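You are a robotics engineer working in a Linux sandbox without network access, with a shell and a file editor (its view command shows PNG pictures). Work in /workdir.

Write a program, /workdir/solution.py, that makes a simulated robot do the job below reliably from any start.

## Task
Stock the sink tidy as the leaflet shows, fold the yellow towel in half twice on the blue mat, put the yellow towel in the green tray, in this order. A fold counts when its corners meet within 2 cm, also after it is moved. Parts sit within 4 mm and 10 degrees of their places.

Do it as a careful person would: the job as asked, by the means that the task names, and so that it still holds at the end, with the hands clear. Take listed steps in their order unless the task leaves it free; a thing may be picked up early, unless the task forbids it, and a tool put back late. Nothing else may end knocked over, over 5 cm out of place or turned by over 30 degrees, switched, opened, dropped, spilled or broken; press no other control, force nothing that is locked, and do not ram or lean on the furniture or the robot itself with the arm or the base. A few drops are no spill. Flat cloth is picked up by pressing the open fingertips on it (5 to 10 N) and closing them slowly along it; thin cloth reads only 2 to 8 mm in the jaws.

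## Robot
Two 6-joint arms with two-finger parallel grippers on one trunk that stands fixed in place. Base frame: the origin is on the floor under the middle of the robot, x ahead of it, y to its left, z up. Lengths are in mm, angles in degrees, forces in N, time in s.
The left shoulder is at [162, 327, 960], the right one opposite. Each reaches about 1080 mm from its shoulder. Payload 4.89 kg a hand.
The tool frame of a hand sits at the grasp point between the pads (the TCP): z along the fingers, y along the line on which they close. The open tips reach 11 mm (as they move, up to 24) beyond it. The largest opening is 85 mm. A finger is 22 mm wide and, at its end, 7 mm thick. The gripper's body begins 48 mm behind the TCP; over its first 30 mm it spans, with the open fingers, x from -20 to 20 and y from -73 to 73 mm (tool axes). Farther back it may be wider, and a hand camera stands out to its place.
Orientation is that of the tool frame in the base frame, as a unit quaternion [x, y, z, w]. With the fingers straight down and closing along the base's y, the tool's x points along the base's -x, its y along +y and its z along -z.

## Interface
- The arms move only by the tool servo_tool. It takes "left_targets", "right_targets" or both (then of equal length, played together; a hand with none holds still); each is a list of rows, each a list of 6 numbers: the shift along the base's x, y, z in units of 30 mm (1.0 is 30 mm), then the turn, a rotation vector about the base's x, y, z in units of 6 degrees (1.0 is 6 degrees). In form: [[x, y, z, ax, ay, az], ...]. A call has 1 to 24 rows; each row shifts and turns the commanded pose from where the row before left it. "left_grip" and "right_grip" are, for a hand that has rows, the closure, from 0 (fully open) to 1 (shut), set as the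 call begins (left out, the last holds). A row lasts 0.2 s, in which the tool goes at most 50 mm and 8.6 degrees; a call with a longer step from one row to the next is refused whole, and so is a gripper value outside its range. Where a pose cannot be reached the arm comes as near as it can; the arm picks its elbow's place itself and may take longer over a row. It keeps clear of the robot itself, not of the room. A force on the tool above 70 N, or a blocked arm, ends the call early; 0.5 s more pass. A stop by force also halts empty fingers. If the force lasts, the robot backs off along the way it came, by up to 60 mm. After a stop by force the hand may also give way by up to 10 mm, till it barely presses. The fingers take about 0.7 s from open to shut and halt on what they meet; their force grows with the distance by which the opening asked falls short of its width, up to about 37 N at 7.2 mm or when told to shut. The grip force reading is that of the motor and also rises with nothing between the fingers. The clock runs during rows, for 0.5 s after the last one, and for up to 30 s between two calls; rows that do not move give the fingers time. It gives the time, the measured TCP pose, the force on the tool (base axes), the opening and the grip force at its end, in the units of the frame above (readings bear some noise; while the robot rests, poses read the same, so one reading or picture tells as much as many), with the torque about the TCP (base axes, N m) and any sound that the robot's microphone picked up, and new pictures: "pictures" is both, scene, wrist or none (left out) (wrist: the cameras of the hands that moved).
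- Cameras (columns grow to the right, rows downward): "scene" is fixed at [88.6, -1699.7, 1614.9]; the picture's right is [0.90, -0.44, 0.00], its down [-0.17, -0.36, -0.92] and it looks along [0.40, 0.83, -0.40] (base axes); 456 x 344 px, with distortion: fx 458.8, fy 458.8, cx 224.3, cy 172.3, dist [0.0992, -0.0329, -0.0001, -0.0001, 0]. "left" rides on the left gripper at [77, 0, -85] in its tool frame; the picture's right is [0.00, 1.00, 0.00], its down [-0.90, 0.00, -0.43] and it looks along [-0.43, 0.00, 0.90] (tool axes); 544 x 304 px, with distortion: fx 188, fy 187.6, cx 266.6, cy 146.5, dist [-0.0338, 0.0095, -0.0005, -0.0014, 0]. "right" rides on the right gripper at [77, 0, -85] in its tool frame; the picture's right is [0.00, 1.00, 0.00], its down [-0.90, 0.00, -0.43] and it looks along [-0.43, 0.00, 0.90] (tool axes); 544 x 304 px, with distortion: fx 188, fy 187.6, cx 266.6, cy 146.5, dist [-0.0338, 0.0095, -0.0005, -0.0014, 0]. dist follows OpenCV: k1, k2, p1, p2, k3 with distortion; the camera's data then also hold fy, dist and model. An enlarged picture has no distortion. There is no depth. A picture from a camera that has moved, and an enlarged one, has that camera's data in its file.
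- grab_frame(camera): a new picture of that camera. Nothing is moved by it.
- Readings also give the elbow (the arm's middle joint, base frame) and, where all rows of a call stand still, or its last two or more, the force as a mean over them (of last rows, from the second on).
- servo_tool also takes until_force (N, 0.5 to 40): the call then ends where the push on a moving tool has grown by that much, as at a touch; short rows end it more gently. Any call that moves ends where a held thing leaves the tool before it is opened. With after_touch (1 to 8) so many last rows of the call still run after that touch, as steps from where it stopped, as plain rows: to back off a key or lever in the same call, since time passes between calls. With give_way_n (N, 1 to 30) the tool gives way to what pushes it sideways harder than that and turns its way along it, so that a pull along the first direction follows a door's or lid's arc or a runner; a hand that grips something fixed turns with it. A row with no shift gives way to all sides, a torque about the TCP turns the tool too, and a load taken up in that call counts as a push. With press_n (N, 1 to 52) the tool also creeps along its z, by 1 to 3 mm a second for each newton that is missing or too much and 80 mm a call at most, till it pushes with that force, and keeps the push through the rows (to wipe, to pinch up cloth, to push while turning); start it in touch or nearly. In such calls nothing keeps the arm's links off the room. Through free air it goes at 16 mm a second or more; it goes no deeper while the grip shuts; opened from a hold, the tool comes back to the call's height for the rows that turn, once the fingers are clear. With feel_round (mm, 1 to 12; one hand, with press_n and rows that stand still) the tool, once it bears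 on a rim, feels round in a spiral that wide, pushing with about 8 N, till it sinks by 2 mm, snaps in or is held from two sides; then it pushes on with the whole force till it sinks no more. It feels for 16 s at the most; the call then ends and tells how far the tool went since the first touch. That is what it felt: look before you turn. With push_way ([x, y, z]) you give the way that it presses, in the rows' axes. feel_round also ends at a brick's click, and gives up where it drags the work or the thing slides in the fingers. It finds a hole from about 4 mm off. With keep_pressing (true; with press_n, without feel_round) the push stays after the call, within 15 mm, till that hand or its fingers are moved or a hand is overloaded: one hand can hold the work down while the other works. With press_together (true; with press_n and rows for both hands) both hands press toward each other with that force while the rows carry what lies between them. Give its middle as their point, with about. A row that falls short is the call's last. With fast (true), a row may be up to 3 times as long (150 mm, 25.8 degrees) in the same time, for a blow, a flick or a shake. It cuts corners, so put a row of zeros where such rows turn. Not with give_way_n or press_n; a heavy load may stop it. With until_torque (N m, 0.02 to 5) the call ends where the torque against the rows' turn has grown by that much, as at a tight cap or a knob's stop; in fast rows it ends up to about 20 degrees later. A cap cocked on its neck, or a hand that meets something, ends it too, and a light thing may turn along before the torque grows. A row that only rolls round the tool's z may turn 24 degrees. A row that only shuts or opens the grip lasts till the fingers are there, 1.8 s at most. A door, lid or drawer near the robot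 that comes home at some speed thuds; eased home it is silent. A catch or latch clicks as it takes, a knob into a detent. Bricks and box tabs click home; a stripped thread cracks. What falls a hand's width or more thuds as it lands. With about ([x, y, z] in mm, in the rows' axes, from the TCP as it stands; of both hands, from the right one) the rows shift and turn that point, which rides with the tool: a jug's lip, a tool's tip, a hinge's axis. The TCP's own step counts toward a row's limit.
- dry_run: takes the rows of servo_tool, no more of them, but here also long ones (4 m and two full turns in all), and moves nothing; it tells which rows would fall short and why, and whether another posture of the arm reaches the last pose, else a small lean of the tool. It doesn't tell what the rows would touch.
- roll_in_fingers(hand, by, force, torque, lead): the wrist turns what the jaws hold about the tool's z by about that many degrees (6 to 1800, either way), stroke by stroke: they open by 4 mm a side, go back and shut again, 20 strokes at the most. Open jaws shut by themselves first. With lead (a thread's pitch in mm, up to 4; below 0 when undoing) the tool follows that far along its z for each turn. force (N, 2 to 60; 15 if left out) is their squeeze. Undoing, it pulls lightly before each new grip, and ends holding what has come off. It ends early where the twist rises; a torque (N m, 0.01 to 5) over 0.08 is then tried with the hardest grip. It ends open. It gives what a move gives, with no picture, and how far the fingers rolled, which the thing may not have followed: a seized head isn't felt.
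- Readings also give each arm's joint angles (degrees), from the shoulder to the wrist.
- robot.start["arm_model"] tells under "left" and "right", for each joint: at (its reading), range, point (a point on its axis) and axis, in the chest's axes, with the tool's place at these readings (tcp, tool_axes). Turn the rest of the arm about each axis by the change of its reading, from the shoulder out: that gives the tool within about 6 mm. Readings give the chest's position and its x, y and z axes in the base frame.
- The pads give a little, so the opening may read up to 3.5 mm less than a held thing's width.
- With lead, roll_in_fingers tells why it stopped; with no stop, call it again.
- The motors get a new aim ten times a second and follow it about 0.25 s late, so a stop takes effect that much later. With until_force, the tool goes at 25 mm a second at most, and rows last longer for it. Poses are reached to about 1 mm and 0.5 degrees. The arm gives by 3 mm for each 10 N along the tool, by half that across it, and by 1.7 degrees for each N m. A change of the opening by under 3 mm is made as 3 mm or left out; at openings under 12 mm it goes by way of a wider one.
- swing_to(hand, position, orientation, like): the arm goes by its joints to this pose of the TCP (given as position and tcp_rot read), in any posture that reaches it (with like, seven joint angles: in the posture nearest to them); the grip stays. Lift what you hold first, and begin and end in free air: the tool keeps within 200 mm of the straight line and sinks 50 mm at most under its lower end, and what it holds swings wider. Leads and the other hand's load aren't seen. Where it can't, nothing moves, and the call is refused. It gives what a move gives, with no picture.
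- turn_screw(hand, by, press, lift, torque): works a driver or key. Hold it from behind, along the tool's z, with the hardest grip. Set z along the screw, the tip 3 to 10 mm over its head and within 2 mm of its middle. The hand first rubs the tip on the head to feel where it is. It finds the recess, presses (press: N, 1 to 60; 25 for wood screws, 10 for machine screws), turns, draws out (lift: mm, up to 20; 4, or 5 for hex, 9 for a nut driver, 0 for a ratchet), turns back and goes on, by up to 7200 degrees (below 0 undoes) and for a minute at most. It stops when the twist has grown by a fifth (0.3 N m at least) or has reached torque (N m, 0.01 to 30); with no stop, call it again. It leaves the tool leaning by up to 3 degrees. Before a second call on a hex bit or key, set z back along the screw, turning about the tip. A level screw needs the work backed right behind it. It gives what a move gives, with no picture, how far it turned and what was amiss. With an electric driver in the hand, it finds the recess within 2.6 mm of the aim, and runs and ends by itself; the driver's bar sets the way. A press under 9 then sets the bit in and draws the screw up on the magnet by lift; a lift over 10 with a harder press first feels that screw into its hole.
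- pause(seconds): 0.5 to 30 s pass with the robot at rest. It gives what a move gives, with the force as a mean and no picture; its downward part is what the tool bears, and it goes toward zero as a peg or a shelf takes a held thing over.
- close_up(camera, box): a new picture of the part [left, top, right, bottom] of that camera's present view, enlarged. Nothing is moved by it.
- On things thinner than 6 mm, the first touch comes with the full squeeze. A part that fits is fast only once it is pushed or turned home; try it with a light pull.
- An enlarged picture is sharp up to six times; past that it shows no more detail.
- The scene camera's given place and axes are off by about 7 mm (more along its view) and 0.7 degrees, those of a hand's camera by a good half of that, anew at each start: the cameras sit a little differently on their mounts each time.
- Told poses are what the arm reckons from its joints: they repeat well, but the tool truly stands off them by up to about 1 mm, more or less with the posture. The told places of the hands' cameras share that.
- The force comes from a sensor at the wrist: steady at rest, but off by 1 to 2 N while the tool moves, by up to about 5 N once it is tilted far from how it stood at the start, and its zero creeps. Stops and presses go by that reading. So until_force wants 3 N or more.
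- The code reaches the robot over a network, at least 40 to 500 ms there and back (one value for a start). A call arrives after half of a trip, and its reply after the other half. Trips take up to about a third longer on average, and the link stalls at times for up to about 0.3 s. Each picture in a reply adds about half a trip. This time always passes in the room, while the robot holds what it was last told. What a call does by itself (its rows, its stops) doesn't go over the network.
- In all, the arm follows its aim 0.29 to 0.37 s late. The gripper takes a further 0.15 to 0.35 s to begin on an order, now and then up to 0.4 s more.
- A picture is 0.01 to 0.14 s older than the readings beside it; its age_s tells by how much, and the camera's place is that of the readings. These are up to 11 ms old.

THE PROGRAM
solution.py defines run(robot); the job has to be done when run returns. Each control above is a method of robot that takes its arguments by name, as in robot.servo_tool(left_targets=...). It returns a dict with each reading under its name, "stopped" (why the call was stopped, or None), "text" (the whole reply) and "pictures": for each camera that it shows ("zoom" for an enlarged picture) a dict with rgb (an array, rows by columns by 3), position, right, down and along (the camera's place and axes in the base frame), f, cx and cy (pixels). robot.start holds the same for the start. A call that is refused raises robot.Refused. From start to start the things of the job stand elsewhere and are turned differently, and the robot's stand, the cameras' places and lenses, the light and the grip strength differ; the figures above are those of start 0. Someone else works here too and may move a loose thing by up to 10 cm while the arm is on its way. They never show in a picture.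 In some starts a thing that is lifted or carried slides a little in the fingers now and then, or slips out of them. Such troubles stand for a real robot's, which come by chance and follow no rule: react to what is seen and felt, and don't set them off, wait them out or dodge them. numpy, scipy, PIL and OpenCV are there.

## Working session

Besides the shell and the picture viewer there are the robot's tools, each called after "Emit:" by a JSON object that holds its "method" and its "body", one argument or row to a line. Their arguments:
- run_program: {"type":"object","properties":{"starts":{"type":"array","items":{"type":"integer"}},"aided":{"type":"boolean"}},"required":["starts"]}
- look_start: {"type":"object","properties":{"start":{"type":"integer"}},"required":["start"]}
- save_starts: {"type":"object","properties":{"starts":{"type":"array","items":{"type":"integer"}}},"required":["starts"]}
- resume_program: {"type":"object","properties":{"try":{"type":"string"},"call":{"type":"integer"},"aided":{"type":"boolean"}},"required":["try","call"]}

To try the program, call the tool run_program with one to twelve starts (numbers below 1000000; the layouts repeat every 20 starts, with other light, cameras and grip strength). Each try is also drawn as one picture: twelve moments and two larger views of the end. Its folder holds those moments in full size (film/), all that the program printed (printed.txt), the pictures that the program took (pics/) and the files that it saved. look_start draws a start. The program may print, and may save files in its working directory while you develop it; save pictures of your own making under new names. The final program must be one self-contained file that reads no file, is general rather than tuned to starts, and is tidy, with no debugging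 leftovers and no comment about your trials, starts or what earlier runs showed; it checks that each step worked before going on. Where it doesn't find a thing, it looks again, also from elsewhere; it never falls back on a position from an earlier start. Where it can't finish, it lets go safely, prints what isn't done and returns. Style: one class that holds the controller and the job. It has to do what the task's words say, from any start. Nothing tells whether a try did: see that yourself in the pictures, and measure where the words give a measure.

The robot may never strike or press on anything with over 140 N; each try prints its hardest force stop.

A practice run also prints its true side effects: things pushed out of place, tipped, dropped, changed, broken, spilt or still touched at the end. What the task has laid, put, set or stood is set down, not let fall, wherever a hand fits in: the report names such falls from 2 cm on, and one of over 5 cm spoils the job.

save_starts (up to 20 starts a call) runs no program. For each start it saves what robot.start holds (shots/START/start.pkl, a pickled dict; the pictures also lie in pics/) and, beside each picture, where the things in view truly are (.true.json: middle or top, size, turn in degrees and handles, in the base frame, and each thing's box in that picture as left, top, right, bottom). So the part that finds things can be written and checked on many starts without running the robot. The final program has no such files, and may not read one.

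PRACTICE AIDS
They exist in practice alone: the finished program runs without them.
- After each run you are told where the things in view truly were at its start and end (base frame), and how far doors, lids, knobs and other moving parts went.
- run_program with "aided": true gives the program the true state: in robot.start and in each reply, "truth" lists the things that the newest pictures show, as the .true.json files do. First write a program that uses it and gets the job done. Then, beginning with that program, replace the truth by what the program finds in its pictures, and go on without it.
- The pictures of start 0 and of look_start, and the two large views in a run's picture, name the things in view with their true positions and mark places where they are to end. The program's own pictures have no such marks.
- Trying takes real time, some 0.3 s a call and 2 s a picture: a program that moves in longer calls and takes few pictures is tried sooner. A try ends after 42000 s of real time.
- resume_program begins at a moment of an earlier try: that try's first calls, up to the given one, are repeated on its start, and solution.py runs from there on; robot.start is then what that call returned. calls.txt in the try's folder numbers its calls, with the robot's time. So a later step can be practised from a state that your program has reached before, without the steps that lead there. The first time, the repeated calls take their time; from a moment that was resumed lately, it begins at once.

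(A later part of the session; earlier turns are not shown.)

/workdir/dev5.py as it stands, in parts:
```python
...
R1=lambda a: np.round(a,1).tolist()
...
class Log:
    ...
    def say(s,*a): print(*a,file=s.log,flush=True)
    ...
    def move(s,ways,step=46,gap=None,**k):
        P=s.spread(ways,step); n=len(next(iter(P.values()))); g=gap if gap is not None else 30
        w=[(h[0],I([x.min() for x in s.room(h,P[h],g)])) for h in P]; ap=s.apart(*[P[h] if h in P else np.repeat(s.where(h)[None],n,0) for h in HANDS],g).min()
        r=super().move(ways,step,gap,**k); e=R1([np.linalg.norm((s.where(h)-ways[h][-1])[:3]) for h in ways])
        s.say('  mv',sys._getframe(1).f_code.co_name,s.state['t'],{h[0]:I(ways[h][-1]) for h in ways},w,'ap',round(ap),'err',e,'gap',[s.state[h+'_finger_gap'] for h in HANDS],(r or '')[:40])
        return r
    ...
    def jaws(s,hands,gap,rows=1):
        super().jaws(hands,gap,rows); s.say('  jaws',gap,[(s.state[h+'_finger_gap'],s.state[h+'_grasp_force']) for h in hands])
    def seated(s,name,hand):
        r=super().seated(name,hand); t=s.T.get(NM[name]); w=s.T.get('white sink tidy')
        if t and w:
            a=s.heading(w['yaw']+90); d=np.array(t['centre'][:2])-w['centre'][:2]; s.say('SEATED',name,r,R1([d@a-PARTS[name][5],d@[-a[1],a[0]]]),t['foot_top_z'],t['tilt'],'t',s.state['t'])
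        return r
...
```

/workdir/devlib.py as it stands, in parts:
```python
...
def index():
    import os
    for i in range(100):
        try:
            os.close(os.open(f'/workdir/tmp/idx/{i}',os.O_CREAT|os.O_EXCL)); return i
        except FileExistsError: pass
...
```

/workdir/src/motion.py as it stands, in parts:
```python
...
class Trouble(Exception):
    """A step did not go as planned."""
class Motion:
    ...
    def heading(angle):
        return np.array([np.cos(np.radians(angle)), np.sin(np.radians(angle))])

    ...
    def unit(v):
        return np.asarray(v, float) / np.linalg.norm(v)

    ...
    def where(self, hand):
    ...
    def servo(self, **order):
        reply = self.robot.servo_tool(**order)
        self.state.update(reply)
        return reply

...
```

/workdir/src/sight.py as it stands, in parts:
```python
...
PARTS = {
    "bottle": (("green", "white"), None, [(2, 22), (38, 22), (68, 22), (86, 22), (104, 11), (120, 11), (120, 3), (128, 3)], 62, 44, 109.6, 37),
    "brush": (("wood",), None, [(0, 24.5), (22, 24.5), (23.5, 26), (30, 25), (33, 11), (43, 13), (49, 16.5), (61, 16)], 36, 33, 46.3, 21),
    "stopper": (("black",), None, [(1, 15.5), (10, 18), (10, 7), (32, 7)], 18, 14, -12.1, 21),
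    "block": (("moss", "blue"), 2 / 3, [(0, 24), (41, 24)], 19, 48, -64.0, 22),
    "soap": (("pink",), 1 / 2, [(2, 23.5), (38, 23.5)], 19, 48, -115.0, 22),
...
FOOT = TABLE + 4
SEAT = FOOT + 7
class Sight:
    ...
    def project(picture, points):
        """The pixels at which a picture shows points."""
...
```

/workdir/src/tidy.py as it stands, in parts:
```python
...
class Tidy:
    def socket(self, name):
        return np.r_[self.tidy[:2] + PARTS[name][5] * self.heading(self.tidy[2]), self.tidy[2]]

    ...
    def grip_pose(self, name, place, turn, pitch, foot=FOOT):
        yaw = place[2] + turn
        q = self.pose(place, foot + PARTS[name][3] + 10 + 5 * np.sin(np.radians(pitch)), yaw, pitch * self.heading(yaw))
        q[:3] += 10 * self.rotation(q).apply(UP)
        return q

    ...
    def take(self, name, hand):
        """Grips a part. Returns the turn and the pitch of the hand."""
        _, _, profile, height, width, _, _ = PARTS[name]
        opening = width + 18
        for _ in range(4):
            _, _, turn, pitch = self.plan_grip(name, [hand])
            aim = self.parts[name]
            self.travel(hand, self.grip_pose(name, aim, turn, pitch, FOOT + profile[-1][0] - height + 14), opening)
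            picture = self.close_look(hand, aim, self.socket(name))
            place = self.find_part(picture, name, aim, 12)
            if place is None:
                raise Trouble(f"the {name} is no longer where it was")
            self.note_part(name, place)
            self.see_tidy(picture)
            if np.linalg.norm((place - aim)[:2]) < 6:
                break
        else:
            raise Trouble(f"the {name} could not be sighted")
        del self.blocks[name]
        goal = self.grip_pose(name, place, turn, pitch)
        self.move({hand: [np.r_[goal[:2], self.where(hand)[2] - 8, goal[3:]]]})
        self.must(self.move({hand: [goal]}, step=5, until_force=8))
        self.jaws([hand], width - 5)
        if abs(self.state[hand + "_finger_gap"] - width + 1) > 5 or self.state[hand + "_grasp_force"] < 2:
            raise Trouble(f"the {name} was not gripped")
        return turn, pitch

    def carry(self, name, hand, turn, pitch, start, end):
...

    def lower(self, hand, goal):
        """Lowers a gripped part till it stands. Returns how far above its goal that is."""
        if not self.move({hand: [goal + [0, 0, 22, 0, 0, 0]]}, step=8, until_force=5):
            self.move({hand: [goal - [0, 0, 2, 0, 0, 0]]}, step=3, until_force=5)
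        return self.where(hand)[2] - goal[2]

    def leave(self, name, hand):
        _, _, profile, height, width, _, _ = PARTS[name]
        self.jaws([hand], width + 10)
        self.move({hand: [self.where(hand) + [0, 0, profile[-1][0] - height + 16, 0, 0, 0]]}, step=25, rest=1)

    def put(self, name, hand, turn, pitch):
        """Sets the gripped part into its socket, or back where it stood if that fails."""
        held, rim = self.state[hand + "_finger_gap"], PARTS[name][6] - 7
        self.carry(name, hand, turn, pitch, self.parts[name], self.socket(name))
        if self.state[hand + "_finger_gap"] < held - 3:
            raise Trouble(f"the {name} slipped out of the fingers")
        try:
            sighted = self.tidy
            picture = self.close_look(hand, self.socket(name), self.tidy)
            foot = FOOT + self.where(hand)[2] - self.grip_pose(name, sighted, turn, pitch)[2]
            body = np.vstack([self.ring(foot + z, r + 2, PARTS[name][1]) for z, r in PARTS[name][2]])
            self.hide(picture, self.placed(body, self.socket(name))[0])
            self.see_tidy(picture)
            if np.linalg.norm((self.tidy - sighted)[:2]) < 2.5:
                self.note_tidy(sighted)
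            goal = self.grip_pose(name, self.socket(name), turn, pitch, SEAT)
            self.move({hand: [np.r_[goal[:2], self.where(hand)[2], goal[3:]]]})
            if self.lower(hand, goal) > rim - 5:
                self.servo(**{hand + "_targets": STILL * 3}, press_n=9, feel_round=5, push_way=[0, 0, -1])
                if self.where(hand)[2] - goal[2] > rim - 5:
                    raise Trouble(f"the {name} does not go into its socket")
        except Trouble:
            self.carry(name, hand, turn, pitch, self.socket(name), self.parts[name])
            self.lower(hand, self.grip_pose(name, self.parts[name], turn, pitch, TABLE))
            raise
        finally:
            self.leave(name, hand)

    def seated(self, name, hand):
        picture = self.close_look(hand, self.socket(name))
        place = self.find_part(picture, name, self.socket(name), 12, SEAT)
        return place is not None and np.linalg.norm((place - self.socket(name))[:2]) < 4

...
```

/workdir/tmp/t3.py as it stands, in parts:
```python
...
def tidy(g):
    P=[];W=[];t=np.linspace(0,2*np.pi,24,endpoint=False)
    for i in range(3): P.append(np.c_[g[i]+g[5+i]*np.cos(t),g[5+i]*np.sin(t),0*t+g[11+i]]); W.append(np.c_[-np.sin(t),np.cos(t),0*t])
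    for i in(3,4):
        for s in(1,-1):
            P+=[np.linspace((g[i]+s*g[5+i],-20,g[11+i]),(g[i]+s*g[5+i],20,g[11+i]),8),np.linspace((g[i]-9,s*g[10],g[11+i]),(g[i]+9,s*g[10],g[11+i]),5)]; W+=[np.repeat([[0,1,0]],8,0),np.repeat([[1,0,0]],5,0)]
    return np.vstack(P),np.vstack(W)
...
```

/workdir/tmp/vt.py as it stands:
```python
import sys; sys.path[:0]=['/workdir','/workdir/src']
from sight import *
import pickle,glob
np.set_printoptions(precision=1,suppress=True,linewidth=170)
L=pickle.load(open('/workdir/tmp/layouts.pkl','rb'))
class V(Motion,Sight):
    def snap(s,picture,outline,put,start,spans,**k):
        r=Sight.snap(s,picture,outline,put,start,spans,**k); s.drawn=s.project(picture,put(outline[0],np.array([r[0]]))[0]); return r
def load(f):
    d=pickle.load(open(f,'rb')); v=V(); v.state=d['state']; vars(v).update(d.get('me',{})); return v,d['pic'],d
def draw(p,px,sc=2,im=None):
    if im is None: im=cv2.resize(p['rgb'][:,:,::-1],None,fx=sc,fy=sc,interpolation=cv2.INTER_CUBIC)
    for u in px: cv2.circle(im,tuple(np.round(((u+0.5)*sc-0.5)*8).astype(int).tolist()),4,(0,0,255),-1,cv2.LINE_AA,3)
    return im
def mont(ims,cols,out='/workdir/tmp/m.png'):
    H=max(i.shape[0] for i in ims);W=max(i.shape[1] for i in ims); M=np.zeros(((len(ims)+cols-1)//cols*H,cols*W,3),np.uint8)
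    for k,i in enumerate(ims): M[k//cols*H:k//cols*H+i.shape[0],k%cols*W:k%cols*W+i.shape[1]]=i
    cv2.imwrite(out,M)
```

```bash
cd /workdir && cut -c1-230 runs/026_start123/log.txt | awk '/SEATED stopper/{f=1} f' | head -50
```

```text
SEATED stopper True [0.1, -0.0] [751.0, 783.0] 0 t 76.8
  mv travel 78.8 {'r': [351, -160, 799, 90, 0, 0]} [('r', [22, 321])] ap 354 err [0.1] gap [85.2, 66.4] 
 pic 018_taker call 54
   part block [-2.1, -0.0, -0.9] score 0.87 0.19
   tidy [-3.3, 0.3, -0.1] score 0.97 0.14
  mv take 80.6 {'r': [350, -158, 791, 89, 0, 0]} [('r', [42, 321])] ap 379 err [1.0] gap [85.2, 66.4] 
  mv take 82.6 {'r': [350, -158, 763, 89, 0, 0]} [('r', [18, 324])] ap 370 err [0.9] gap [85.2, 66.4] 
  jaws 43 [(42.4, 3.2)]
TOOK block (0, 0) 42.4 3.2
  mv carry 86.2 {'r': [443, -136, 809, 90, 0, 0]} [('r', [18, 316])] ap 369 err [1.0] gap [85.2, 42.4] 
 pic 019_putr call 59
   tidy [-3.0, -0.4, -0.4] score 0.83 0.09
  mv put 87.9 {'r': [443, -136, 808, 90, 0, 0]} [('r', [45, 316])] ap 369 err [0.4] gap [85.2, 42.4] 
  mv lower 89.3 {'r': [443, -136, 792, 90, 0, 0]} [('r', [33, 315])] ap 367 err [0.4] gap [85.2, 42.4] 
   ! 92.1 stopped in row 9 (right hand): the force on the tool changed by as muc []
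  mv lower 92.1 {'r': [443, -136, 768, 90, 0, 0]} [('r', [9, 316])] ap 365 err [2.2] gap [85.2, 42.4] stopped in row 9 (right hand): the force
  jaws 58 [(58.0, 0.0)]
  mv leave 94.9 {'r': [442, -136, 808, 90, 0, 0]} [('r', [11, 316])] ap 365 err [1.0] gap [85.2, 58.0] 
 pic 020_seatedr call 65
   part block [2.1, 0.4, -0.3] score 0.99 0.31
SEATED block False [-1.0, 1.0] [751.0, 793.0] 0 t 94.9
  mv travel 97.7 {'r': [386, -99, 1020, 90, 0, 0]} [('r', [51, 315])] ap 369 err [0.4] gap [85.2, 85.2] 
 pic 021_calibrater call 67
   mount right [-1.0, 1.4, -0.7, 0.4] 0.58 0.54
 pic 022_overviewr call 68
   tidy [-5.1, -1.6, -0.2] score 0.81 0.31
   part block [-5.0, -2.5, 1.6] score 0.85 0.46
   part soap [-4.6, -1.1, -0.4] score 0.85 0.56
  mv travel 103.9 {'r': [445, -139, 799, 92, 0, 0]} [('r', [24, 310])] ap 368 err [0.4] gap [85.2, 66.0] 
 pic 023_taker call 70
   part block [5.0, -1.3, 0.3] score 0.98 0.3
   tidy [-3.0, -0.2, -0.2] score 0.79 0.14
  mv travel 105.8 {'r': [443, -129, 799, 90, 0, 0]} [('r', [23, 311])] ap 366 err [0.5] gap [85.2, 66.0] 
 pic 024_taker call 72
   part block [3.9, -1.2, -0.2] score 0.99 0.37
   tidy [-2.7, 0.0, -0.3] score 0.73 0.16
  mv take 107.6 {'r': [443, -130, 791, 90, 0, 0]} [('r', [28, 317])] ap 365 err [1.0] gap [85.2, 66.0] 
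  mv take 109.6 {'r': [443, -130, 763, 90, 0, 0]} [('r', [4, 317])] ap 363 err [0.3] gap [85.2, 66.0] 
  jaws 43 [(43.6, 2.1)]
TOOK block (0, 0) 43.6 2.1
  mv carry 113.0 {'r': [443, -136, 815, 90, 0, 0]} [('r', [4, 317])] ap 362 err [0.8] gap [85.2, 43.6] 
 pic 025_putr call 77
   tidy [-3.1, -0.8, -0.6] score 0.83 0.1
  mv put 114.8 {'r': [443, -136, 814, 90, 0, 0]} [('r', [49, 317])] ap 369 err [0.7] gap [85.2, 43.6] 
  mv lower 116.4 {'r': [443, -136, 792, 90, 0, 0]} [('r', [33, 316])] ap 367 err [0.5] gap [85.2, 43.6] 
   ! 118.6 stopped in row 7 (right hand): the held thing left the tool; the comma []
  mv lower 118.6 {'r': [443, -136, 768, 90, 0, 0]} [('r', [9, 317])] ap 365 err [7.9] gap [85.2, 43.6] stopped in row 7 (right hand): the held 
  jaws 58 [(58.4, 0.1)]
  mv leave 121.4 {'r': [443, -136, 814, 90, 0, 0]} [('r', [17, 316])] ap 365 err [0.5] gap [85.2, 58.4] 
 pic 026_seatedr call 83
```

```bash
cd /workdir && python3 - <<'E'
s=open('src/tidy.py').read()
old=s[s.index("        self.jaws([hand], width - 5)"):s.index("        return turn, pitch\n")]
s=s.replace(old,'''        for squeeze in (5, 11):
            self.jaws([hand], width - squeeze)
            if self.state[hand + "_grasp_force"] > 8:
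                break
        if self.state[hand + "_finger_gap"] > width + 3 or self.state[hand + "_grasp_force"] < 3:
            raise Trouble(f"the {name} was not gripped")
''')
old=s[s.index("    def lower(self"):s.index("    def leave(")]
s=s.replace(old,'''    def lower(self, hand, goal):
        """Lowers a gripped part till it stands. Returns how far above its goal that is."""
        if self.where(hand)[2] < goal[2] + 26 or not self.move({hand: [goal + [0, 0, 22, 0, 0, 0]]}, step=8, until_force=5):
            self.move({hand: [goal - [0, 0, 2, 0, 0, 0]]}, step=3, until_force=4)
        return self.where(hand)[2] - goal[2]

    def insert(self, name, hand, goal):
        """Lowers a part into its socket. Where it lands on the rim, the torque tells on which side."""
        self.move({hand: [np.r_[goal[:2], self.where(hand)[2], goal[3:]]]}, rest=2)
        unloaded = np.array([self.state[hand + key] for key in ("_ft_force", "_wrist_torque")])
        for _ in range(7):
            if self.lower(hand, goal) < PARTS[name][6] - 12:
                return
            self.servo(**{hand + "_targets": STILL * 4}, press_n=5, push_way=[0, 0, -1])
            force, torque = np.array([self.state[hand + key] for key in ("_ft_force", "_wrist_torque")]) - unloaded
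            now = self.where(hand)
            drop = self.state[hand + "_position"][2] - FOOT - PARTS[name][6]
            lever = (1000 * np.array([-torque[1], torque[0]]) - drop * force[:2]) / max(force[2], 1.0)
            touch = self.state[hand + "_position"][:2] + lever - self.socket(name)[:2]
            self.say("   tap", force, torque, np.round(touch, 1))
            goal = goal - np.r_[1.6 * self.unit(touch), 0, 0, 0, 0]
            self.move({hand: [now + [0, 0, 6, 0, 0, 0], np.r_[goal[:2], now[2] + 6, goal[3:]]]}, rest=1)
        raise Trouble(f"the {name} does not go into its socket")

''')
old=s[s.index("            if np.linalg.norm((self.tidy - sighted)[:2]) < 2.5:"):s.index("        except Trouble:\n            self.carry")]
s=s.replace(old,'''            self.insert(name, hand, self.grip_pose(name, self.socket(name), turn, pitch, SEAT) + self.bias())
''')
s=s.replace("            sighted = self.tidy\n","").replace("self.grip_pose(name, sighted,","self.grip_pose(name, self.tidy,")
s=s.replace('held, rim = self.state[hand + "_finger_gap"], PARTS[name][6] - 7','held = self.state[hand + "_finger_gap"]')
s=s.replace('''        if self.state[hand + "_finger_gap"] < held - 3:''','''        if self.state[hand + "_finger_gap"] < held - 3 or self.state[hand + "_grasp_force"] < 2:''')
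s=s.replace("(place - self.socket(name))[:2]) < 4","(place - self.socket(name))[:2]) < 9")
open('src/tidy.py','w').write(s)
s=open('dev5.py').read()
s=s.replace("""    def seated(s,""","""    def bias(s):
        s.nb=getattr(s,'nb',0)+1; b=3*s.heading(s.nb*100); s.say('BIAS',R1(b)); return np.r_[b,0,0,0,0]
    def seated(s,""")
open('dev5.py','w').write(s)
E
```

```text
(no output)
```

Emit:
{"method": "run_program", "body": {
  "starts": [121,123],
  "aided": true
}}

```text
start 121: the program ran to its end; ended at 279 s after 187 calls; force stops 0; side effects: none; picture: runs/027_start121/film.png
truly, at the start (base frame, mm): white sink tidy middle [856.0, 110.0, 762.0], turned -91.0 degrees; small dish soap bottle middle [985.0, 199.0, 808.0], turned -91.0 degrees; wooden palm brush middle [907.0, 201.0, 775.0], turned 89.0 degrees; black sink stopper middle [833.0, 202.0, 760.0], turned 89.0 degrees; blue scouring block middle [771.0, 203.0, 765.0], turned -91.0 degrees; pink soap bar middle [716.0, 204.0, 764.0], turned -91.0 degrees; yellow towel middle [837.0, -178.0, 760.0], its own corners [[784.0, -105.0, 743.0], [948.0, -95.0, 742.0], [913.0, -183.0, 767.0], [741.0, -262.0, 741.0]], 25% lying open; linen tray top [805.0, -458.0, 744.0], turned -75.0 degrees
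truly, at the end (base frame, mm): white sink tidy middle [856.0, 110.0, 762.0], turned -91.0 degrees; small dish soap bottle middle [965.0, 109.0, 815.0], turned -92.0 degrees; wooden palm brush middle [902.0, 109.0, 782.0], turned 94.0 degrees; black sink stopper middle [842.0, 111.0, 767.0], turned 89.0 degrees; blue scouring block middle [791.0, 110.0, 772.0], turned -91.0 degrees; pink soap bar middle [716.0, 204.0, 764.0], turned -91.0 degrees; yellow towel middle [837.0, -178.0, 760.0], its own corners [[784.0, -105.0, 743.0], [948.0, -95.0, 742.0], [913.0, -183.0, 767.0], [741.0, -262.0, 741.0]], 25% lying open; linen tray top [805.0, -458.0, 744.0], turned -75.0 degrees; small brown tray middle [856.0, 160.0, 746.0], turned -91.0 degrees; brown pizza box left lid wing middle [958.0, 98.0, 471.0], turned to 0.0 degrees (shut 90.0, open 0.0); sink tidy leaflet middle [1144.0, 77.0, 873.0], turned -91.0 degrees
truly, parts that move: brown pizza box lid flap turns from 90 (shut) to 0 (open) degrees: 0 at the start, 0 to 0 on the way, 0 at the end; brown pizza box left lid wing turns from 90 (shut) to 0 (open) degrees: 0 at the start, 0 to 0 on the way, 0 at the end; brown pizza box lid turns from 90 (shut) to 0 (open) degrees: 0 at the start, 0 to 0 on the way, 0 at the end; brown pizza box right lid wing turns from 90 (shut) to 0 (open) degrees: 0 at the start, 0 to 0 on the way, 0 at the end
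the brush does not go into its socket
the brush does not go into its socket
a move ended early: stopped in row 4 (left hand): the held thing left the tool; the commanded pose is now the measured one
the soap is no longer where it was
the tidy is no longer where it was
the soap is no longer where it was
the tidy is no longer where it was
Traceback (most recent call last):
  File "solution.py", line 6, in run
    try: j.survey(); j.stock_tidy()
                     ~~~~~~~~~~~~^^
  File "/workdir/src/tidy.py", line 185, in stock_tidy
    raise Trouble(f"the {name} is not in the tidy")
motion.Trouble: the soap is not in the tidy

start 123: the program ran to its end; ended at 275 s after 181 calls; force stops 0; side effects: none; picture: runs/027_start123/film.png
truly, at the start (base frame, mm): white sink tidy middle [442.0, -69.0, 762.0], turned 0.0 degrees; small dish soap bottle middle [350.0, 58.0, 808.0], turned 0.0 degrees; wooden palm brush middle [350.0, -20.0, 775.0], turned 180.0 degrees; black sink stopper middle [350.0, -94.0, 760.0], turned 180.0 degrees; blue scouring block middle [350.0, -156.0, 765.0], turned 0.0 degrees; pink soap bar middle [350.0, -211.0, 764.0], turned 0.0 degrees; yellow towel middle [728.0, -13.0, 760.0], its own corners [[655.0, -66.0, 743.0], [645.0, 98.0, 742.0], [733.0, 63.0, 767.0], [812.0, -109.0, 741.0]], 25% lying open; blue mat top [715.0, 10.0, 740.0], turned 0.0 degrees; linen tray top [1021.0, 18.0, 744.0], turned 26.0 degrees; sink tidy leaflet middle [452.0, 335.0, 873.0], turned 8.0 degrees; small brown tray middle [392.0, -70.0, 746.0], turned 0.0 degrees
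truly, at the end (base frame, mm): white sink tidy middle [444.0, -67.0, 762.0], turned 0.0 degrees; small dish soap bottle middle [445.0, 42.0, 815.0], turned 0.0 degrees; wooden palm brush middle [444.0, -21.0, 782.0], turned -179.0 degrees; black sink stopper middle [444.0, -79.0, 767.0], turned -180.0 degrees; blue scouring block middle [443.0, -133.0, 772.0], turned 0.0 degrees; pink soap bar middle [351.0, -211.0, 764.0], turned 0.0 degrees; yellow towel middle [728.0, -13.0, 760.0], its own corners [[655.0, -66.0, 743.0], [645.0, 98.0, 742.0], [733.0, 63.0, 767.0], [812.0, -109.0, 741.0]], 25% lying open; blue mat top [715.0, 10.0, 740.0], turned 0.0 degrees; linen tray top [1021.0, 18.0, 744.0], turned 26.0 degrees; small brown tray middle [393.0, -70.0, 746.0], turned 0.0 degrees; sink tidy leaflet middle [452.0, 335.0, 873.0], turned 8.0 degrees
the brush does not go into its socket
the stopper does not go into its socket
the tidy is no longer where it was
the tidy is no longer where it was
the tidy is no longer where it was
the tidy is no longer where it was
Traceback (most recent call last):
  File "solution.py", line 6, in run
    try: j.survey(); j.stock_tidy()
                     ~~~~~~~~~~~~^^
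  File "/workdir/src/tidy.py", line 185, in stock_tidy
    raise Trouble(f"the {name} is not in the tidy")
motion.Trouble: the soap is not in the tidy
```

```bash
cd /workdir && grep -hE "BIAS|tap|SEATED|TOOK|tidy|!|Error|Trouble" runs/027_start*/log.txt | cut -c1-150
```

```text
   tidy [-1.1, -2.8, -0.4] score 0.84 0.38
   tidy [-0.9, -0.1, -0.6] score 0.7 0.14
TOOK bottle (0, 18) 42.5 17.5
   tidy [-0.0, 0.6, -0.6] score 1.01 0.18
BIAS [-0.5, 3.0]
   ! 33.5 stopped in row 8 (left hand): the force on the tool changed by as much []
SEATED bottle True [-0.6, 1.9] [751.0, 879.0] 0 t 36.6
   tidy [-0.4, -1.4, -0.2] score 0.96 0.11
TOOK brush (0, 0) 33.5 23.9
   tidy [-0.1, 0.0, -0.4] score 1.0 0.18
BIAS [-2.8, -1.0]
   ! 52.0 stopped in row 5 (left hand): the force on the tool changed by as much []
   tap [-0.5  0.2  4.6] [-0.02  0.02  0.  ] [-0.1 -8.4]
   ! 56.3 stopped in row 4 (left hand): the force on the tool changed by as much []
   tap [0.2 0.  4.1] [0.01 0.06 0.01] [-19.9   2.9]
   ! 60.7 stopped in row 5 (left hand): the force on the tool changed by as much []
   tap [0.  0.6 5.7] [-0.1   0.04 -0.02] [ -8.4 -23.2]
   ! 64.9 stopped in row 4 (left hand): the force on the tool changed by as much []
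   tap [-0.2 -0.4  5.6] [0.11 0.02 0.  ] [-2.3 25.9]
   ! 69.2 stopped in row 4 (left hand): the force on the tool changed by as much []
   tap [-0.4  1.   5.8] [-0.13  0.02  0.  ] [  0.4 -32. ]
   ! 73.6 stopped in row 5 (left hand): the force on the tool changed by as much []
   tap [ 1.2 -0.2  5.7] [ 0.07  0.06 -0.01] [-23.1  15.6]
   ! 78.0 stopped in row 4 (left hand): the force on the tool changed by as much []
   tap [2.  0.8 3.3] [ 0.05 -0.01  0.  ] [-31.4   2.6]
   ! 87.0 stopped in row 9 (left hand): the force on the tool changed by as much []
   tidy [-1.1, -2.5, -0.3] score 0.91 0.39
   tidy [0.2, -1.2, -0.4] score 0.94 0.11
TOOK brush (0, 0) 33.5 23.5
   tidy [-0.5, 0.0, -0.3] score 1.0 0.19
BIAS [1.5, -2.6]
   ! 113.2 stopped in row 5 (left hand): the force on the tool changed by as much []
   tap [-0.4  0.4  4. ] [-0.04  0.04  0.  ] [ -2.7 -18.9]
   ! 117.4 stopped in row 4 (left hand): the force on the tool changed by as much []
   tap [-1.9  0.6  5. ] [ 0.01 -0.03 -0.03] [30.  -5.7]
   ! 121.7 stopped in row 4 (left hand): the force on the tool changed by as much []
   tap [-1.2  0.2  5.5] [-0.09 -0.02 -0.02] [ 17.8 -19.4]
   ! 126.1 stopped in row 5 (left hand): the force on the tool changed by as much []
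   tap [1.7 0.9 3.2] [ 0.06 -0.06  0.  ] [-13.2   2.7]
   ! 130.4 stopped in row 4 (left hand): the force on the tool changed by as much []
   tap [0.4 0.4 5.6] [-0.08  0.07 -0.02] [-15.9 -18.4]
   ! 134.8 stopped in row 4 (left hand): the force on the tool changed by as much []
   tap [ 0.5 -0.9  3.7] [0.08 0.01 0.  ] [-9.1 36.6]
   ! 139.0 stopped in row 4 (left hand): the force on the tool changed by as much []
   tap [ 0.8 -0.3  5.1] [ 0.13 -0.04 -0.02] [ 1.6 29.5]
   ! 147.9 stopped in row 8 (left hand): the force on the tool changed by as much []
   tidy [-1.2, -2.6, -0.4] score 0.89 0.38
   tidy [0.1, -1.7, -0.2] score 0.93 0.11
TOOK brush (0, 0) 33.5 23.5
   tidy [-0.5, -0.4, -0.4] score 1.0 0.2
BIAS [2.3, 1.9]
   ! 173.6 stopped in row 6 (left hand): the force on the tool changed by as much []
   tap [-0.6  0.3  4.4] [0.03 0.03 0.03] [3.7 4.8]
SEATED brush True [-0.3, -0.2] [751.0, 813.0] 0 t 181.4
   tidy [-0.7, -1.9, -0.9] score 0.95 0.15
TOOK stopper (0, 0) 14.0 24.6
   tidy [-0.2, -0.4, -0.2] score 0.94 0.11
BIAS [-2.3, 1.9]
   ! 195.4 stopped in row 10 (left hand): the force on the tool changed by as muc []
SEATED stopper True [-1.9, 0.8] [751.0, 783.0] 0 t 198.1
   tidy [-0.5, -0.9, 0.3] score 0.94 0.17
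TOOK block (0, 0) 34.7 30.1
   ! 209.6 stopped in row 4 (left hand): the held thing left the tool; the comman []
   tidy [-1.2, -2.8, -0.4] score 0.83 0.39
   tidy [-0.3, -0.7, 0.3] score 1.0 0.18
   ! 224.8 stopped in row 1 (left hand): the held thing left the tool; the comman []
TOOK block (0, 0) 36.7 8.9
   tidy [-0.1, -0.5, -0.2] score 0.83 0.11
BIAS [-1.5, -2.6]
   ! 232.9 stopped in row 5 (left hand): the force on the tool changed by as much []
   tap [-0.2 -0.1  0.2] [ 0.01 -0.05  0.01] [56.7 11.5]
   ! 237.0 stopped in row 3 (left hand): the force on the tool changed by as much []
   tap [-0.2  0.2  4.1] [ 0.02  0.12 -0.02] [-30.4  -0.6]
   ! 241.2 stopped in row 4 (left hand): the force on the tool changed by as much []
   tap [-0.6  0.6  5. ] [-0.03  0.13 -0.03] [-22.4 -13.9]
   ! 246.3 stopped in row 7 (left hand): the force on the tool changed by as much []
SEATED block True [-1.0, -1.1] [751.0, 793.0] 0 t 249.2
   tidy [-1.0, -2.4, -0.5] score 0.78 0.39
   tidy None score 0.24 0.29
   tidy [-0.9, -3.1, -0.2] score 0.79 0.36
   tidy [-0.6, -2.9, -0.2] score 0.8 0.37
   tidy None score 0.26 0.31
    try: j.survey(); j.stock_tidy()
  File "/workdir/src/tidy.py", line 185, in stock_tidy
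    raise Trouble(f"the {name} is not in the tidy")
motion.Trouble: the soap is not in the tidy
   tidy [-5.4, -2.6, -0.2] score 0.9 0.3
   tidy [-3.6, -2.1, 0.2] score 0.93 0.15
TOOK bottle (0, 0) 42.4 16.4
   tidy [-3.6, -1.3, -0.1] score 1.02 0.18
BIAS [-0.5, 3.0]
   ! 36.5 stopped in row 9 (right hand): the force on the tool changed by as muc []
SEATED bottle True [-0.6, 0.0] [751.0, 879.0] 0 t 39.5
   tidy [-2.7, -1.0, 0.2] score 0.96 0.12
TOOK brush (0, 0) 33.6 26.1
   tidy [-3.1, -0.1, -0.3] score 1.01 0.16
BIAS [-2.8, -1.0]
   ! 54.9 stopped in row 5 (right hand): the force on the tool changed by as muc []
   tap [-1.5 -0.1  5.8] [-0.12  0.1   0.03] [ -4.7 -19.9]
   ! 59.3 stopped in row 4 (right hand): the force on the tool changed by as muc []
   tap [-1.1 -0.9  5.4] [0.01 0.06 0.01] [-1.2 11.9]
   ! 63.6 stopped in row 4 (right hand): the force on the tool changed by as muc []
   tap [-1.1 -0.1  4.8] [-0.04 -0.11 -0.01] [34.7 -7.7]
   ! 68.0 stopped in row 4 (right hand): the force on the tool changed by as muc []
   tap [-1.6  0.2  5.7] [-0.17 -0.05  0.02] [ 21.8 -32.9]
   ! 72.4 stopped in row 4 (right hand): the force on the tool changed by as muc []
   tap [-2.4  0.4  6.3] [-0.11 -0.05 -0.02] [ 25.2 -20.5]
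   ! 76.8 stopped in row 4 (right hand): the force on the tool changed by as muc []
   tap [-1.9  0.1  7.2] [-0.11 -0.14  0.  ] [ 29.  -14.4]
   ! 81.1 stopped in row 4 (right hand): the force on the tool changed by as muc []
   tap [-1.3 -0.5  5.8] [-0.05 -0.06  0.  ] [16.7 -1.6]
   ! 90.4 stopped in row 9 (right hand): the force on the tool changed by as muc []
   tidy [-5.0, -1.8, -0.3] score 0.92 0.31
   tidy [-2.7, -0.9, 0.0] score 0.99 0.12
TOOK brush (0, 0) 33.6 25.8
   tidy [-2.7, -0.4, -0.4] score 1.0 0.16
BIAS [1.5, -2.6]
   ! 116.2 stopped in row 6 (right hand): the force on the tool changed by as muc []
   tap [-0.8 -0.1  5.9] [-0.1   0.   -0.01] [  9.7 -18.2]
   ! 120.5 stopped in row 4 (right hand): the force on the tool changed by as muc []
   tap [0.  0.5 4.5] [-0.09  0.   -0.02] [ -0.1 -27.9]
   ! 124.9 stopped in row 4 (right hand): the force on the tool changed by as muc []
   tap [-1.4  0.2  6. ] [-0.12 -0.12 -0.02] [ 35.3 -21.7]
   ! 130.2 stopped in row 7 (right hand): the force on the tool changed by as muc []
SEATED brush True [-0.3, 0.0] [751.0, 813.0] 0 t 133.0
   tidy [-3.6, -1.1, -0.8] score 0.93 0.14
TOOK stopper (0, 0) 14.0 26.2
   tidy [-3.3, -0.5, -0.4] score 0.95 0.09
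BIAS [2.3, 1.9]
   ! 147.1 stopped in row 7 (right hand): the force on the tool changed by as muc []
   tap [0.  0.1 3.9] [-0.02  0.02  0.  ] [-3.3 -3.9]
   ! 151.5 stopped in row 4 (right hand): the force on the tool changed by as muc []
   tap [-1.4  0.2  4. ] [-0.01 -0.15  0.  ] [55.7 -1.5]
   ! 155.9 stopped in row 4 (right hand): the force on the tool changed by as muc []
   tap [-0.7 -0.2  5.9] [-0.05  0.04  0.  ] [ 0.4 -3.3]
   ! 160.4 stopped in row 4 (right hand): the force on the tool changed by as muc []
   tap [-0.7 -0.5  5.7] [0.02 0.04 0.  ] [-0.2 11.8]
   ! 164.8 stopped in row 4 (right hand): the force on the tool changed by as muc []
   tap [-0.9  0.3  5.7] [-0.12  0.03  0.  ] [  2.  -20.5]
   ! 169.1 stopped in row 4 (right hand): the force on the tool changed by as muc []
   tap [0.4 0.4 4.2] [-0.07  0.08  0.  ] [-21.2 -15.7]
   ! 173.6 stopped in row 4 (right hand): the force on the tool changed by as muc []
   tap [-0.5  0.1  4.3] [-0.03 -0.03 -0.01] [14.8 -1.9]
   ! 182.3 stopped in row 9 (right hand): the force on the tool changed by as muc []
   tidy [-5.8, -2.6, -0.4] score 0.85 0.32
   tidy [-3.2, -1.7, -0.8] score 0.85 0.14
TOOK stopper (0, 0) 14.0 22.3
   tidy [-2.8, -1.1, -0.3] score 0.94 0.09
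BIAS [-2.3, 1.9]
   ! 205.6 stopped in row 7 (right hand): the force on the tool changed by as muc []
   tap [ 0.5 -0.2  3.7] [0.01 0.14 0.03] [-46.    6.5]
   ! 211.0 stopped in row 7 (right hand): the force on the tool changed by as muc []
SEATED stopper True [0.1, -0.0] [751.0, 783.0] 0 t 213.8
   tidy [-3.4, -0.4, 0.0] score 0.89 0.14
TOOK block (0, 0) 36.4 10.1
   tidy [-3.4, -0.2, 0.0] score 0.83 0.09
BIAS [-1.5, -2.6]
   ! 230.0 stopped in row 5 (right hand): the force on the tool changed by as muc []
   tap [-0.7  0.5  5.8] [-0.12  0.1   0.02] [-13.2 -27.2]
   ! 234.4 stopped in row 4 (right hand): the force on the tool changed by as muc []
   tap [-1.1  0.4  3.5] [-0.09 -0.03  0.02] [ 20.9 -32.2]
   ! 239.9 stopped in row 8 (right hand): the force on the tool changed by as muc []
SEATED block True [-2.0, 1.0] [751.0, 793.0] 0 t 242.8
   tidy None score 0.28 0.09
   tidy [-5.5, -2.8, -0.2] score 0.8 0.32
   tidy None score 0.3 0.23
   tidy [-5.8, -2.4, -0.1] score 0.8 0.32
   tidy None score 0.28 0.23
   tidy [-5.4, -2.4, -0.1] score 0.8 0.32
   tidy None score 0.29 0.22
    try: j.survey(); j.stock_tidy()
  File "/workdir/src/tidy.py", line 185, in stock_tidy
    raise Trouble(f"the {name} is not in the tidy")
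motion.Trouble: the soap is not in the tidy
```

```bash
cd /workdir && grep -n -A12 "TOOK block" runs/027_start121/log.txt | cut -c1-200 | head -40; grep -B3 "tidy None" runs/027_start*/log.txt | grep pic | head -4; cat > tmp/pm.py <<'E'
from vt import *
ims=[]
for f in sys.argv[3:]:
    v,p,d=load(f); ims.append(draw(p,[],float(sys.argv[2])))
mont(ims,int(sys.argv[1]))
E
```

```text
213:TOOK block (0, 0) 34.7 30.1
214-   ! 209.6 stopped in row 4 (left hand): the held thing left the tool; the comman []
215-  mv carry 209.6 {'l': [792, 110, 809, -1, 0, 0]} [('l', [19, 124])] ap 418 err [64.8] gap [37.4, 85.0] stopped in row 4 (left hand): the held t
216-  jaws 66 [(66.3, 0.1)]
217-  mv travel 213.6 {'l': [833, 160, 1020, 0, 0, 0]} [('l', [49, 41])] ap 426 err [0.5] gap [85.0, 85.0] 
218- pic 027_calibratel call 142
219-   mount left [-0.5, 0.9, -1.0, -0.2] 0.65 0.49
220- pic 028_overviewl call 143
221-   tidy [-1.2, -2.8, -0.4] score 0.83 0.39
222-   part block [1.3, -0.9, -1.1] score 0.82 0.33
223-   part soap [-0.7, -0.8, -0.7] score 0.79 0.68
224-  mv travel 219.3 {'l': [778, 170, 799, -1, 0, 0]} [('l', [24, 41])] ap 425 err [0.8] gap [66.3, 85.0] 
225- pic 029_takel call 145
--
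233:TOOK block (0, 0) 36.7 8.9
234-  mv carry 228.1 {'l': [792, 110, 809, -1, 0, 0]} [('l', [8, 124])] ap 419 err [1.2] gap [36.3, 85.0] 
235- pic 030_putl call 151
236-   tidy [-0.1, -0.5, -0.2] score 0.83 0.11
237-BIAS [-1.5, -2.6]
238-  mv insert 230.0 {'l': [790, 108, 808, -1, 0, 0]} [('l', [45, 124])] ap 418 err [0.6] gap [36.3, 85.0] 
239-  mv lower 231.4 {'l': [790, 108, 792, -1, 0, 0]} [('l', [33, 124])] ap 418 err [0.4] gap [36.3, 85.0] 
240-   ! 232.9 stopped in row 5 (left hand): the force on the tool changed by as much []
241-  mv lower 232.9 {'l': [790, 108, 768, -1, 0, 0]} [('l', [9, 127])] ap 419 err [17.4] gap [36.3, 85.0] stopped in row 5 (left hand): the force 
242-   tap [-0.2 -0.1  0.2] [ 0.01 -0.05  0.01] [56.7 11.5]
243-  mv insert 235.8 {'l': [789, 108, 787, -1, 0, 0]} [('l', [22, 129])] ap 418 err [0.8] gap [36.3, 85.0] 
244-   ! 237.0 stopped in row 3 (left hand): the force on the tool changed by as much []
245-  mv lower 237.0 {'l': [789, 108, 768, -1, 0, 0]} [('l', [9, 128])] ap 418 err [17.2] gap [36.3, 85.0] stopped in row 3 (left hand): the force 
runs/027_start121/log.txt- pic 035_takel call 174
runs/027_start121/log.txt- pic 041_takel call 186
runs/027_start123/log.txt- pic 029_taker call 162
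runs/027_start123/log.txt- pic 032_taker call 168
```

```bash
cd /workdir && sed -n 203,233p runs/027_start121/log.txt | cut -c1-200; grep -B2 -A1 "no longer\|part soap None" runs/027_start121/log.txt | grep pic; cd tmp; python3 pm.py 2 1.2 ../runs/027_start121/02[6-9]_take*.pkl ../runs/027_start121/03[35]_take*.pkl ../runs/027_start123/029_take*.pkl ../runs/027_start123/032_take*.pkl
```

```text
   part stopper [1.9, 0.5, -0.2] score 0.74 0.47
SEATED stopper True [-1.9, 0.8] [751.0, 783.0] 0 t 198.1
  mv travel 200.1 {'l': [772, 202, 800, -3, 0, 0]} [('l', [23, 80])] ap 425 err [0.8] gap [66.3, 85.0] 
 pic 026_takel call 134
   part block [1.2, 0.6, 0.1] score 0.98 0.31
   tidy [-0.5, -0.9, 0.3] score 0.94 0.17
  mv take 201.6 {'l': [772, 204, 791, -1, 0, 0]} [('l', [41, 177])] ap 435 err [1.0] gap [66.3, 85.0] 
  mv take 203.6 {'l': [772, 204, 763, -1, 0, 0]} [('l', [18, 176])] ap 436 err [0.2] gap [66.3, 85.0] 
  jaws 43 [(42.9, 2.8)]
  jaws 37 [(34.7, 30.1)]
TOOK block (0, 0) 34.7 30.1
   ! 209.6 stopped in row 4 (left hand): the held thing left the tool; the comman []
  mv carry 209.6 {'l': [792, 110, 809, -1, 0, 0]} [('l', [19, 124])] ap 418 err [64.8] gap [37.4, 85.0] stopped in row 4 (left hand): the held t
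  jaws 66 [(66.3, 0.1)]
  mv travel 213.6 {'l': [833, 160, 1020, 0, 0, 0]} [('l', [49, 41])] ap 426 err [0.5] gap [85.0, 85.0] 
 pic 027_calibratel call 142
   mount left [-0.5, 0.9, -1.0, -0.2] 0.65 0.49
 pic 028_overviewl call 143
   tidy [-1.2, -2.8, -0.4] score 0.83 0.39
   part block [1.3, -0.9, -1.1] score 0.82 0.33
   part soap [-0.7, -0.8, -0.7] score 0.79 0.68
  mv travel 219.3 {'l': [778, 170, 799, -1, 0, 0]} [('l', [24, 41])] ap 425 err [0.8] gap [66.3, 85.0] 
 pic 029_takel call 145
   part block [1.7, 0.5, 0.1] score 0.98 0.33
   tidy [-0.3, -0.7, 0.3] score 1.0 0.18
  mv take 220.9 {'l': [779, 171, 791, 0, 0, 0]} [('l', [33, 160])] ap 429 err [0.9] gap [66.3, 85.0] 
  mv take 222.8 {'l': [779, 171, 763, 0, 0, 0]} [('l', [6, 162])] ap 430 err [1.0] gap [66.3, 85.0] 
   ! 224.8 stopped in row 1 (left hand): the held thing left the tool; the comman []
  jaws 43 [(44.1, 2.9)]
  jaws 37 [(36.7, 8.9)]
TOOK block (0, 0) 36.7 8.9
 pic 032_takel call 168
 pic 038_takel call 180
```

View /workdir/tmp/m.png

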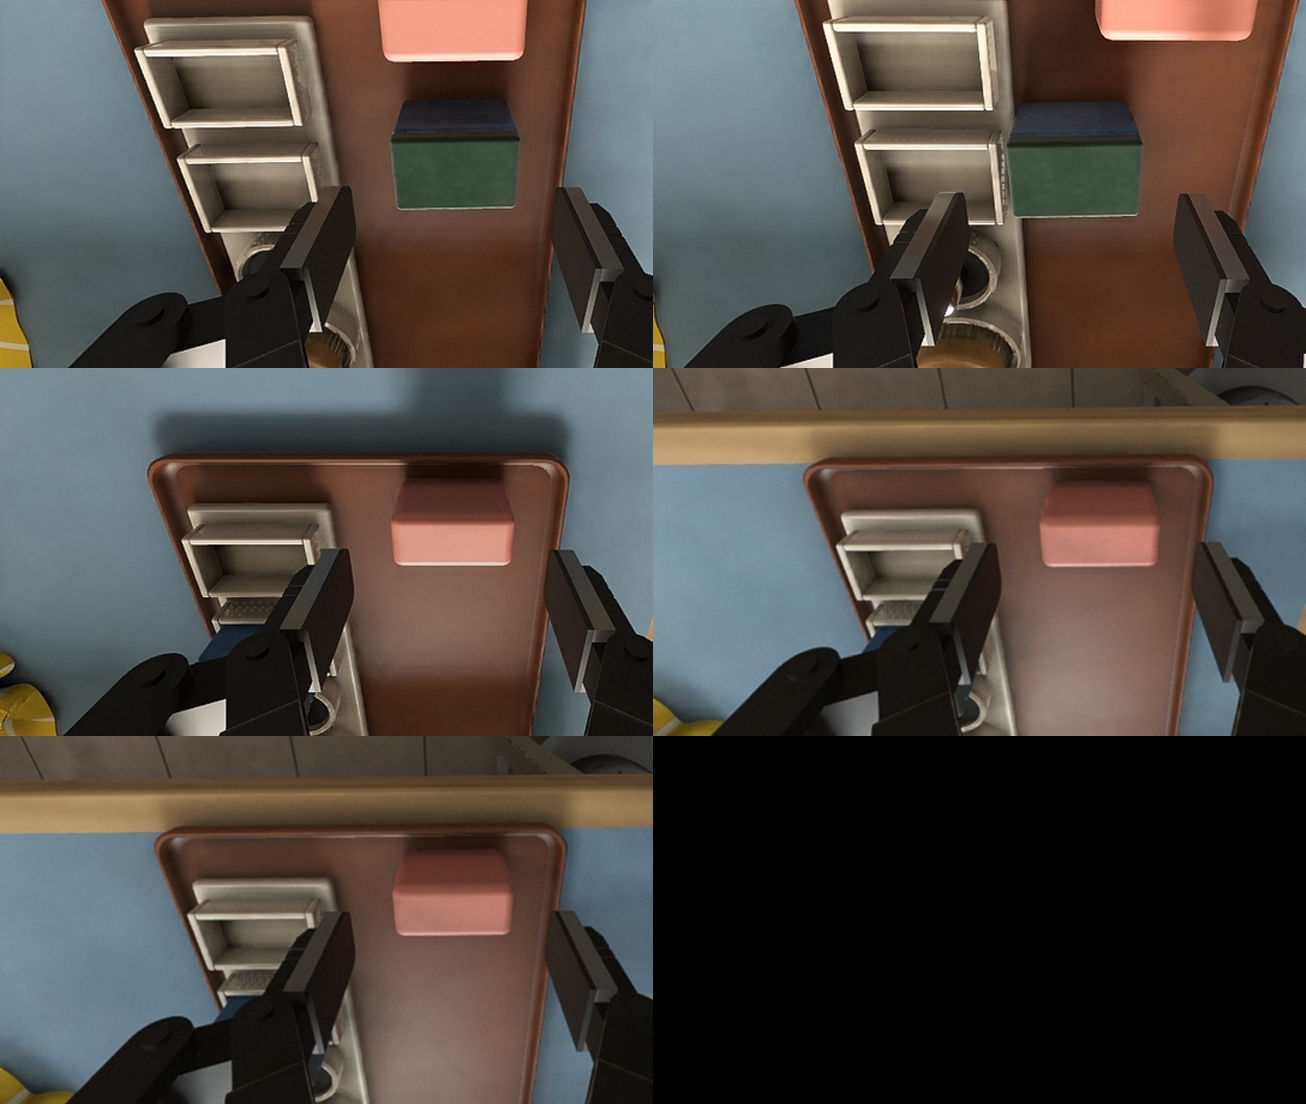

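```bash
cd /workdir/tmp && cat cls.py; grep -A1 "pic 03[28]_take" ../runs/027_start121/log.txt; python3 cls.py 1 ../runs/027_start121/03[258]_take*.pkl ../runs/027_start123/029_take*.pkl; python3 pm.py 2 1 ../runs/027_start121/03[258]_take*.pkl ../runs/027_start123/029_take*.pkl; cp m.png a.png; python3 - <<'E'
from vt import *
import glob
for f in sorted(glob.glob('../runs/027_start121/03[258]_take*.pkl'))+['../runs/027_start123/029_taker.pkl']:
    v,p,d=load(f); t=[x for x in d['truth'] if 'soap bar' in x['name']][0]
    px=v.project(p,[[*t['centre'][:2],784],[t['centre'][0]-40,t['centre'][1],744]]).astype(int)
    print(f,[ (p['rgb'][y,x]*v.gains[p['hand']]).round() for x,y in px])
E
```

```text
from vt import *
PAL={'mat':(255,150,80),'brown':(20,50,130),'white':(255,255,255),'wood':(60,160,230),'yellow':(0,255,255),'green':(0,220,0),'moss':(60,110,60),'blue':(200,0,0),'pink':(200,150,255),'black':(0,0,0)}
def cls(rgb):
    sh=Sight.shares(rgb); return sum(sh[k][...,None]*np.array(PAL[k]) for k in sh).astype(np.uint8)
if __name__=='__main__':
    ims=[]
    for f in sys.argv[2:]:
        p=pickle.load(open(f,'rb'))['pic']; ims+=[p['rgb'][:,:,::-1],cls(p['rgb'])]
    mont([cv2.resize(i,None,fx=float(sys.argv[1]),fy=float(sys.argv[1]),interpolation=cv2.INTER_AREA) for i in ims],4)
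 pic 032_takel call 168
   part soap None score 0.43 0.42
--
 pic 038_takel call 180
   part soap None score 0.45 0.61
../runs/027_start121/032_takel.pkl [array([255., 178., 158.], dtype=float32), array([66., 74., 77.], dtype=float32)]
../runs/027_start121/035_takel.pkl [array([219., 154., 137.], dtype=float32), array([54., 63., 65.], dtype=float32)]
../runs/027_start121/038_takel.pkl [array([247., 171., 152.], dtype=float32), array([61., 72., 73.], dtype=float32)]
../runs/027_start123/029_taker.pkl [array([206., 131., 115.], dtype=float32), array([90., 57., 44.], dtype=float32)]
```

```bash
cd /workdir/tmp && python3 cls.py 0.6 ../runs/027_start121/03[258]_take*.pkl ../runs/027_start123/029_take*.pkl
```

```text
(no output)
```

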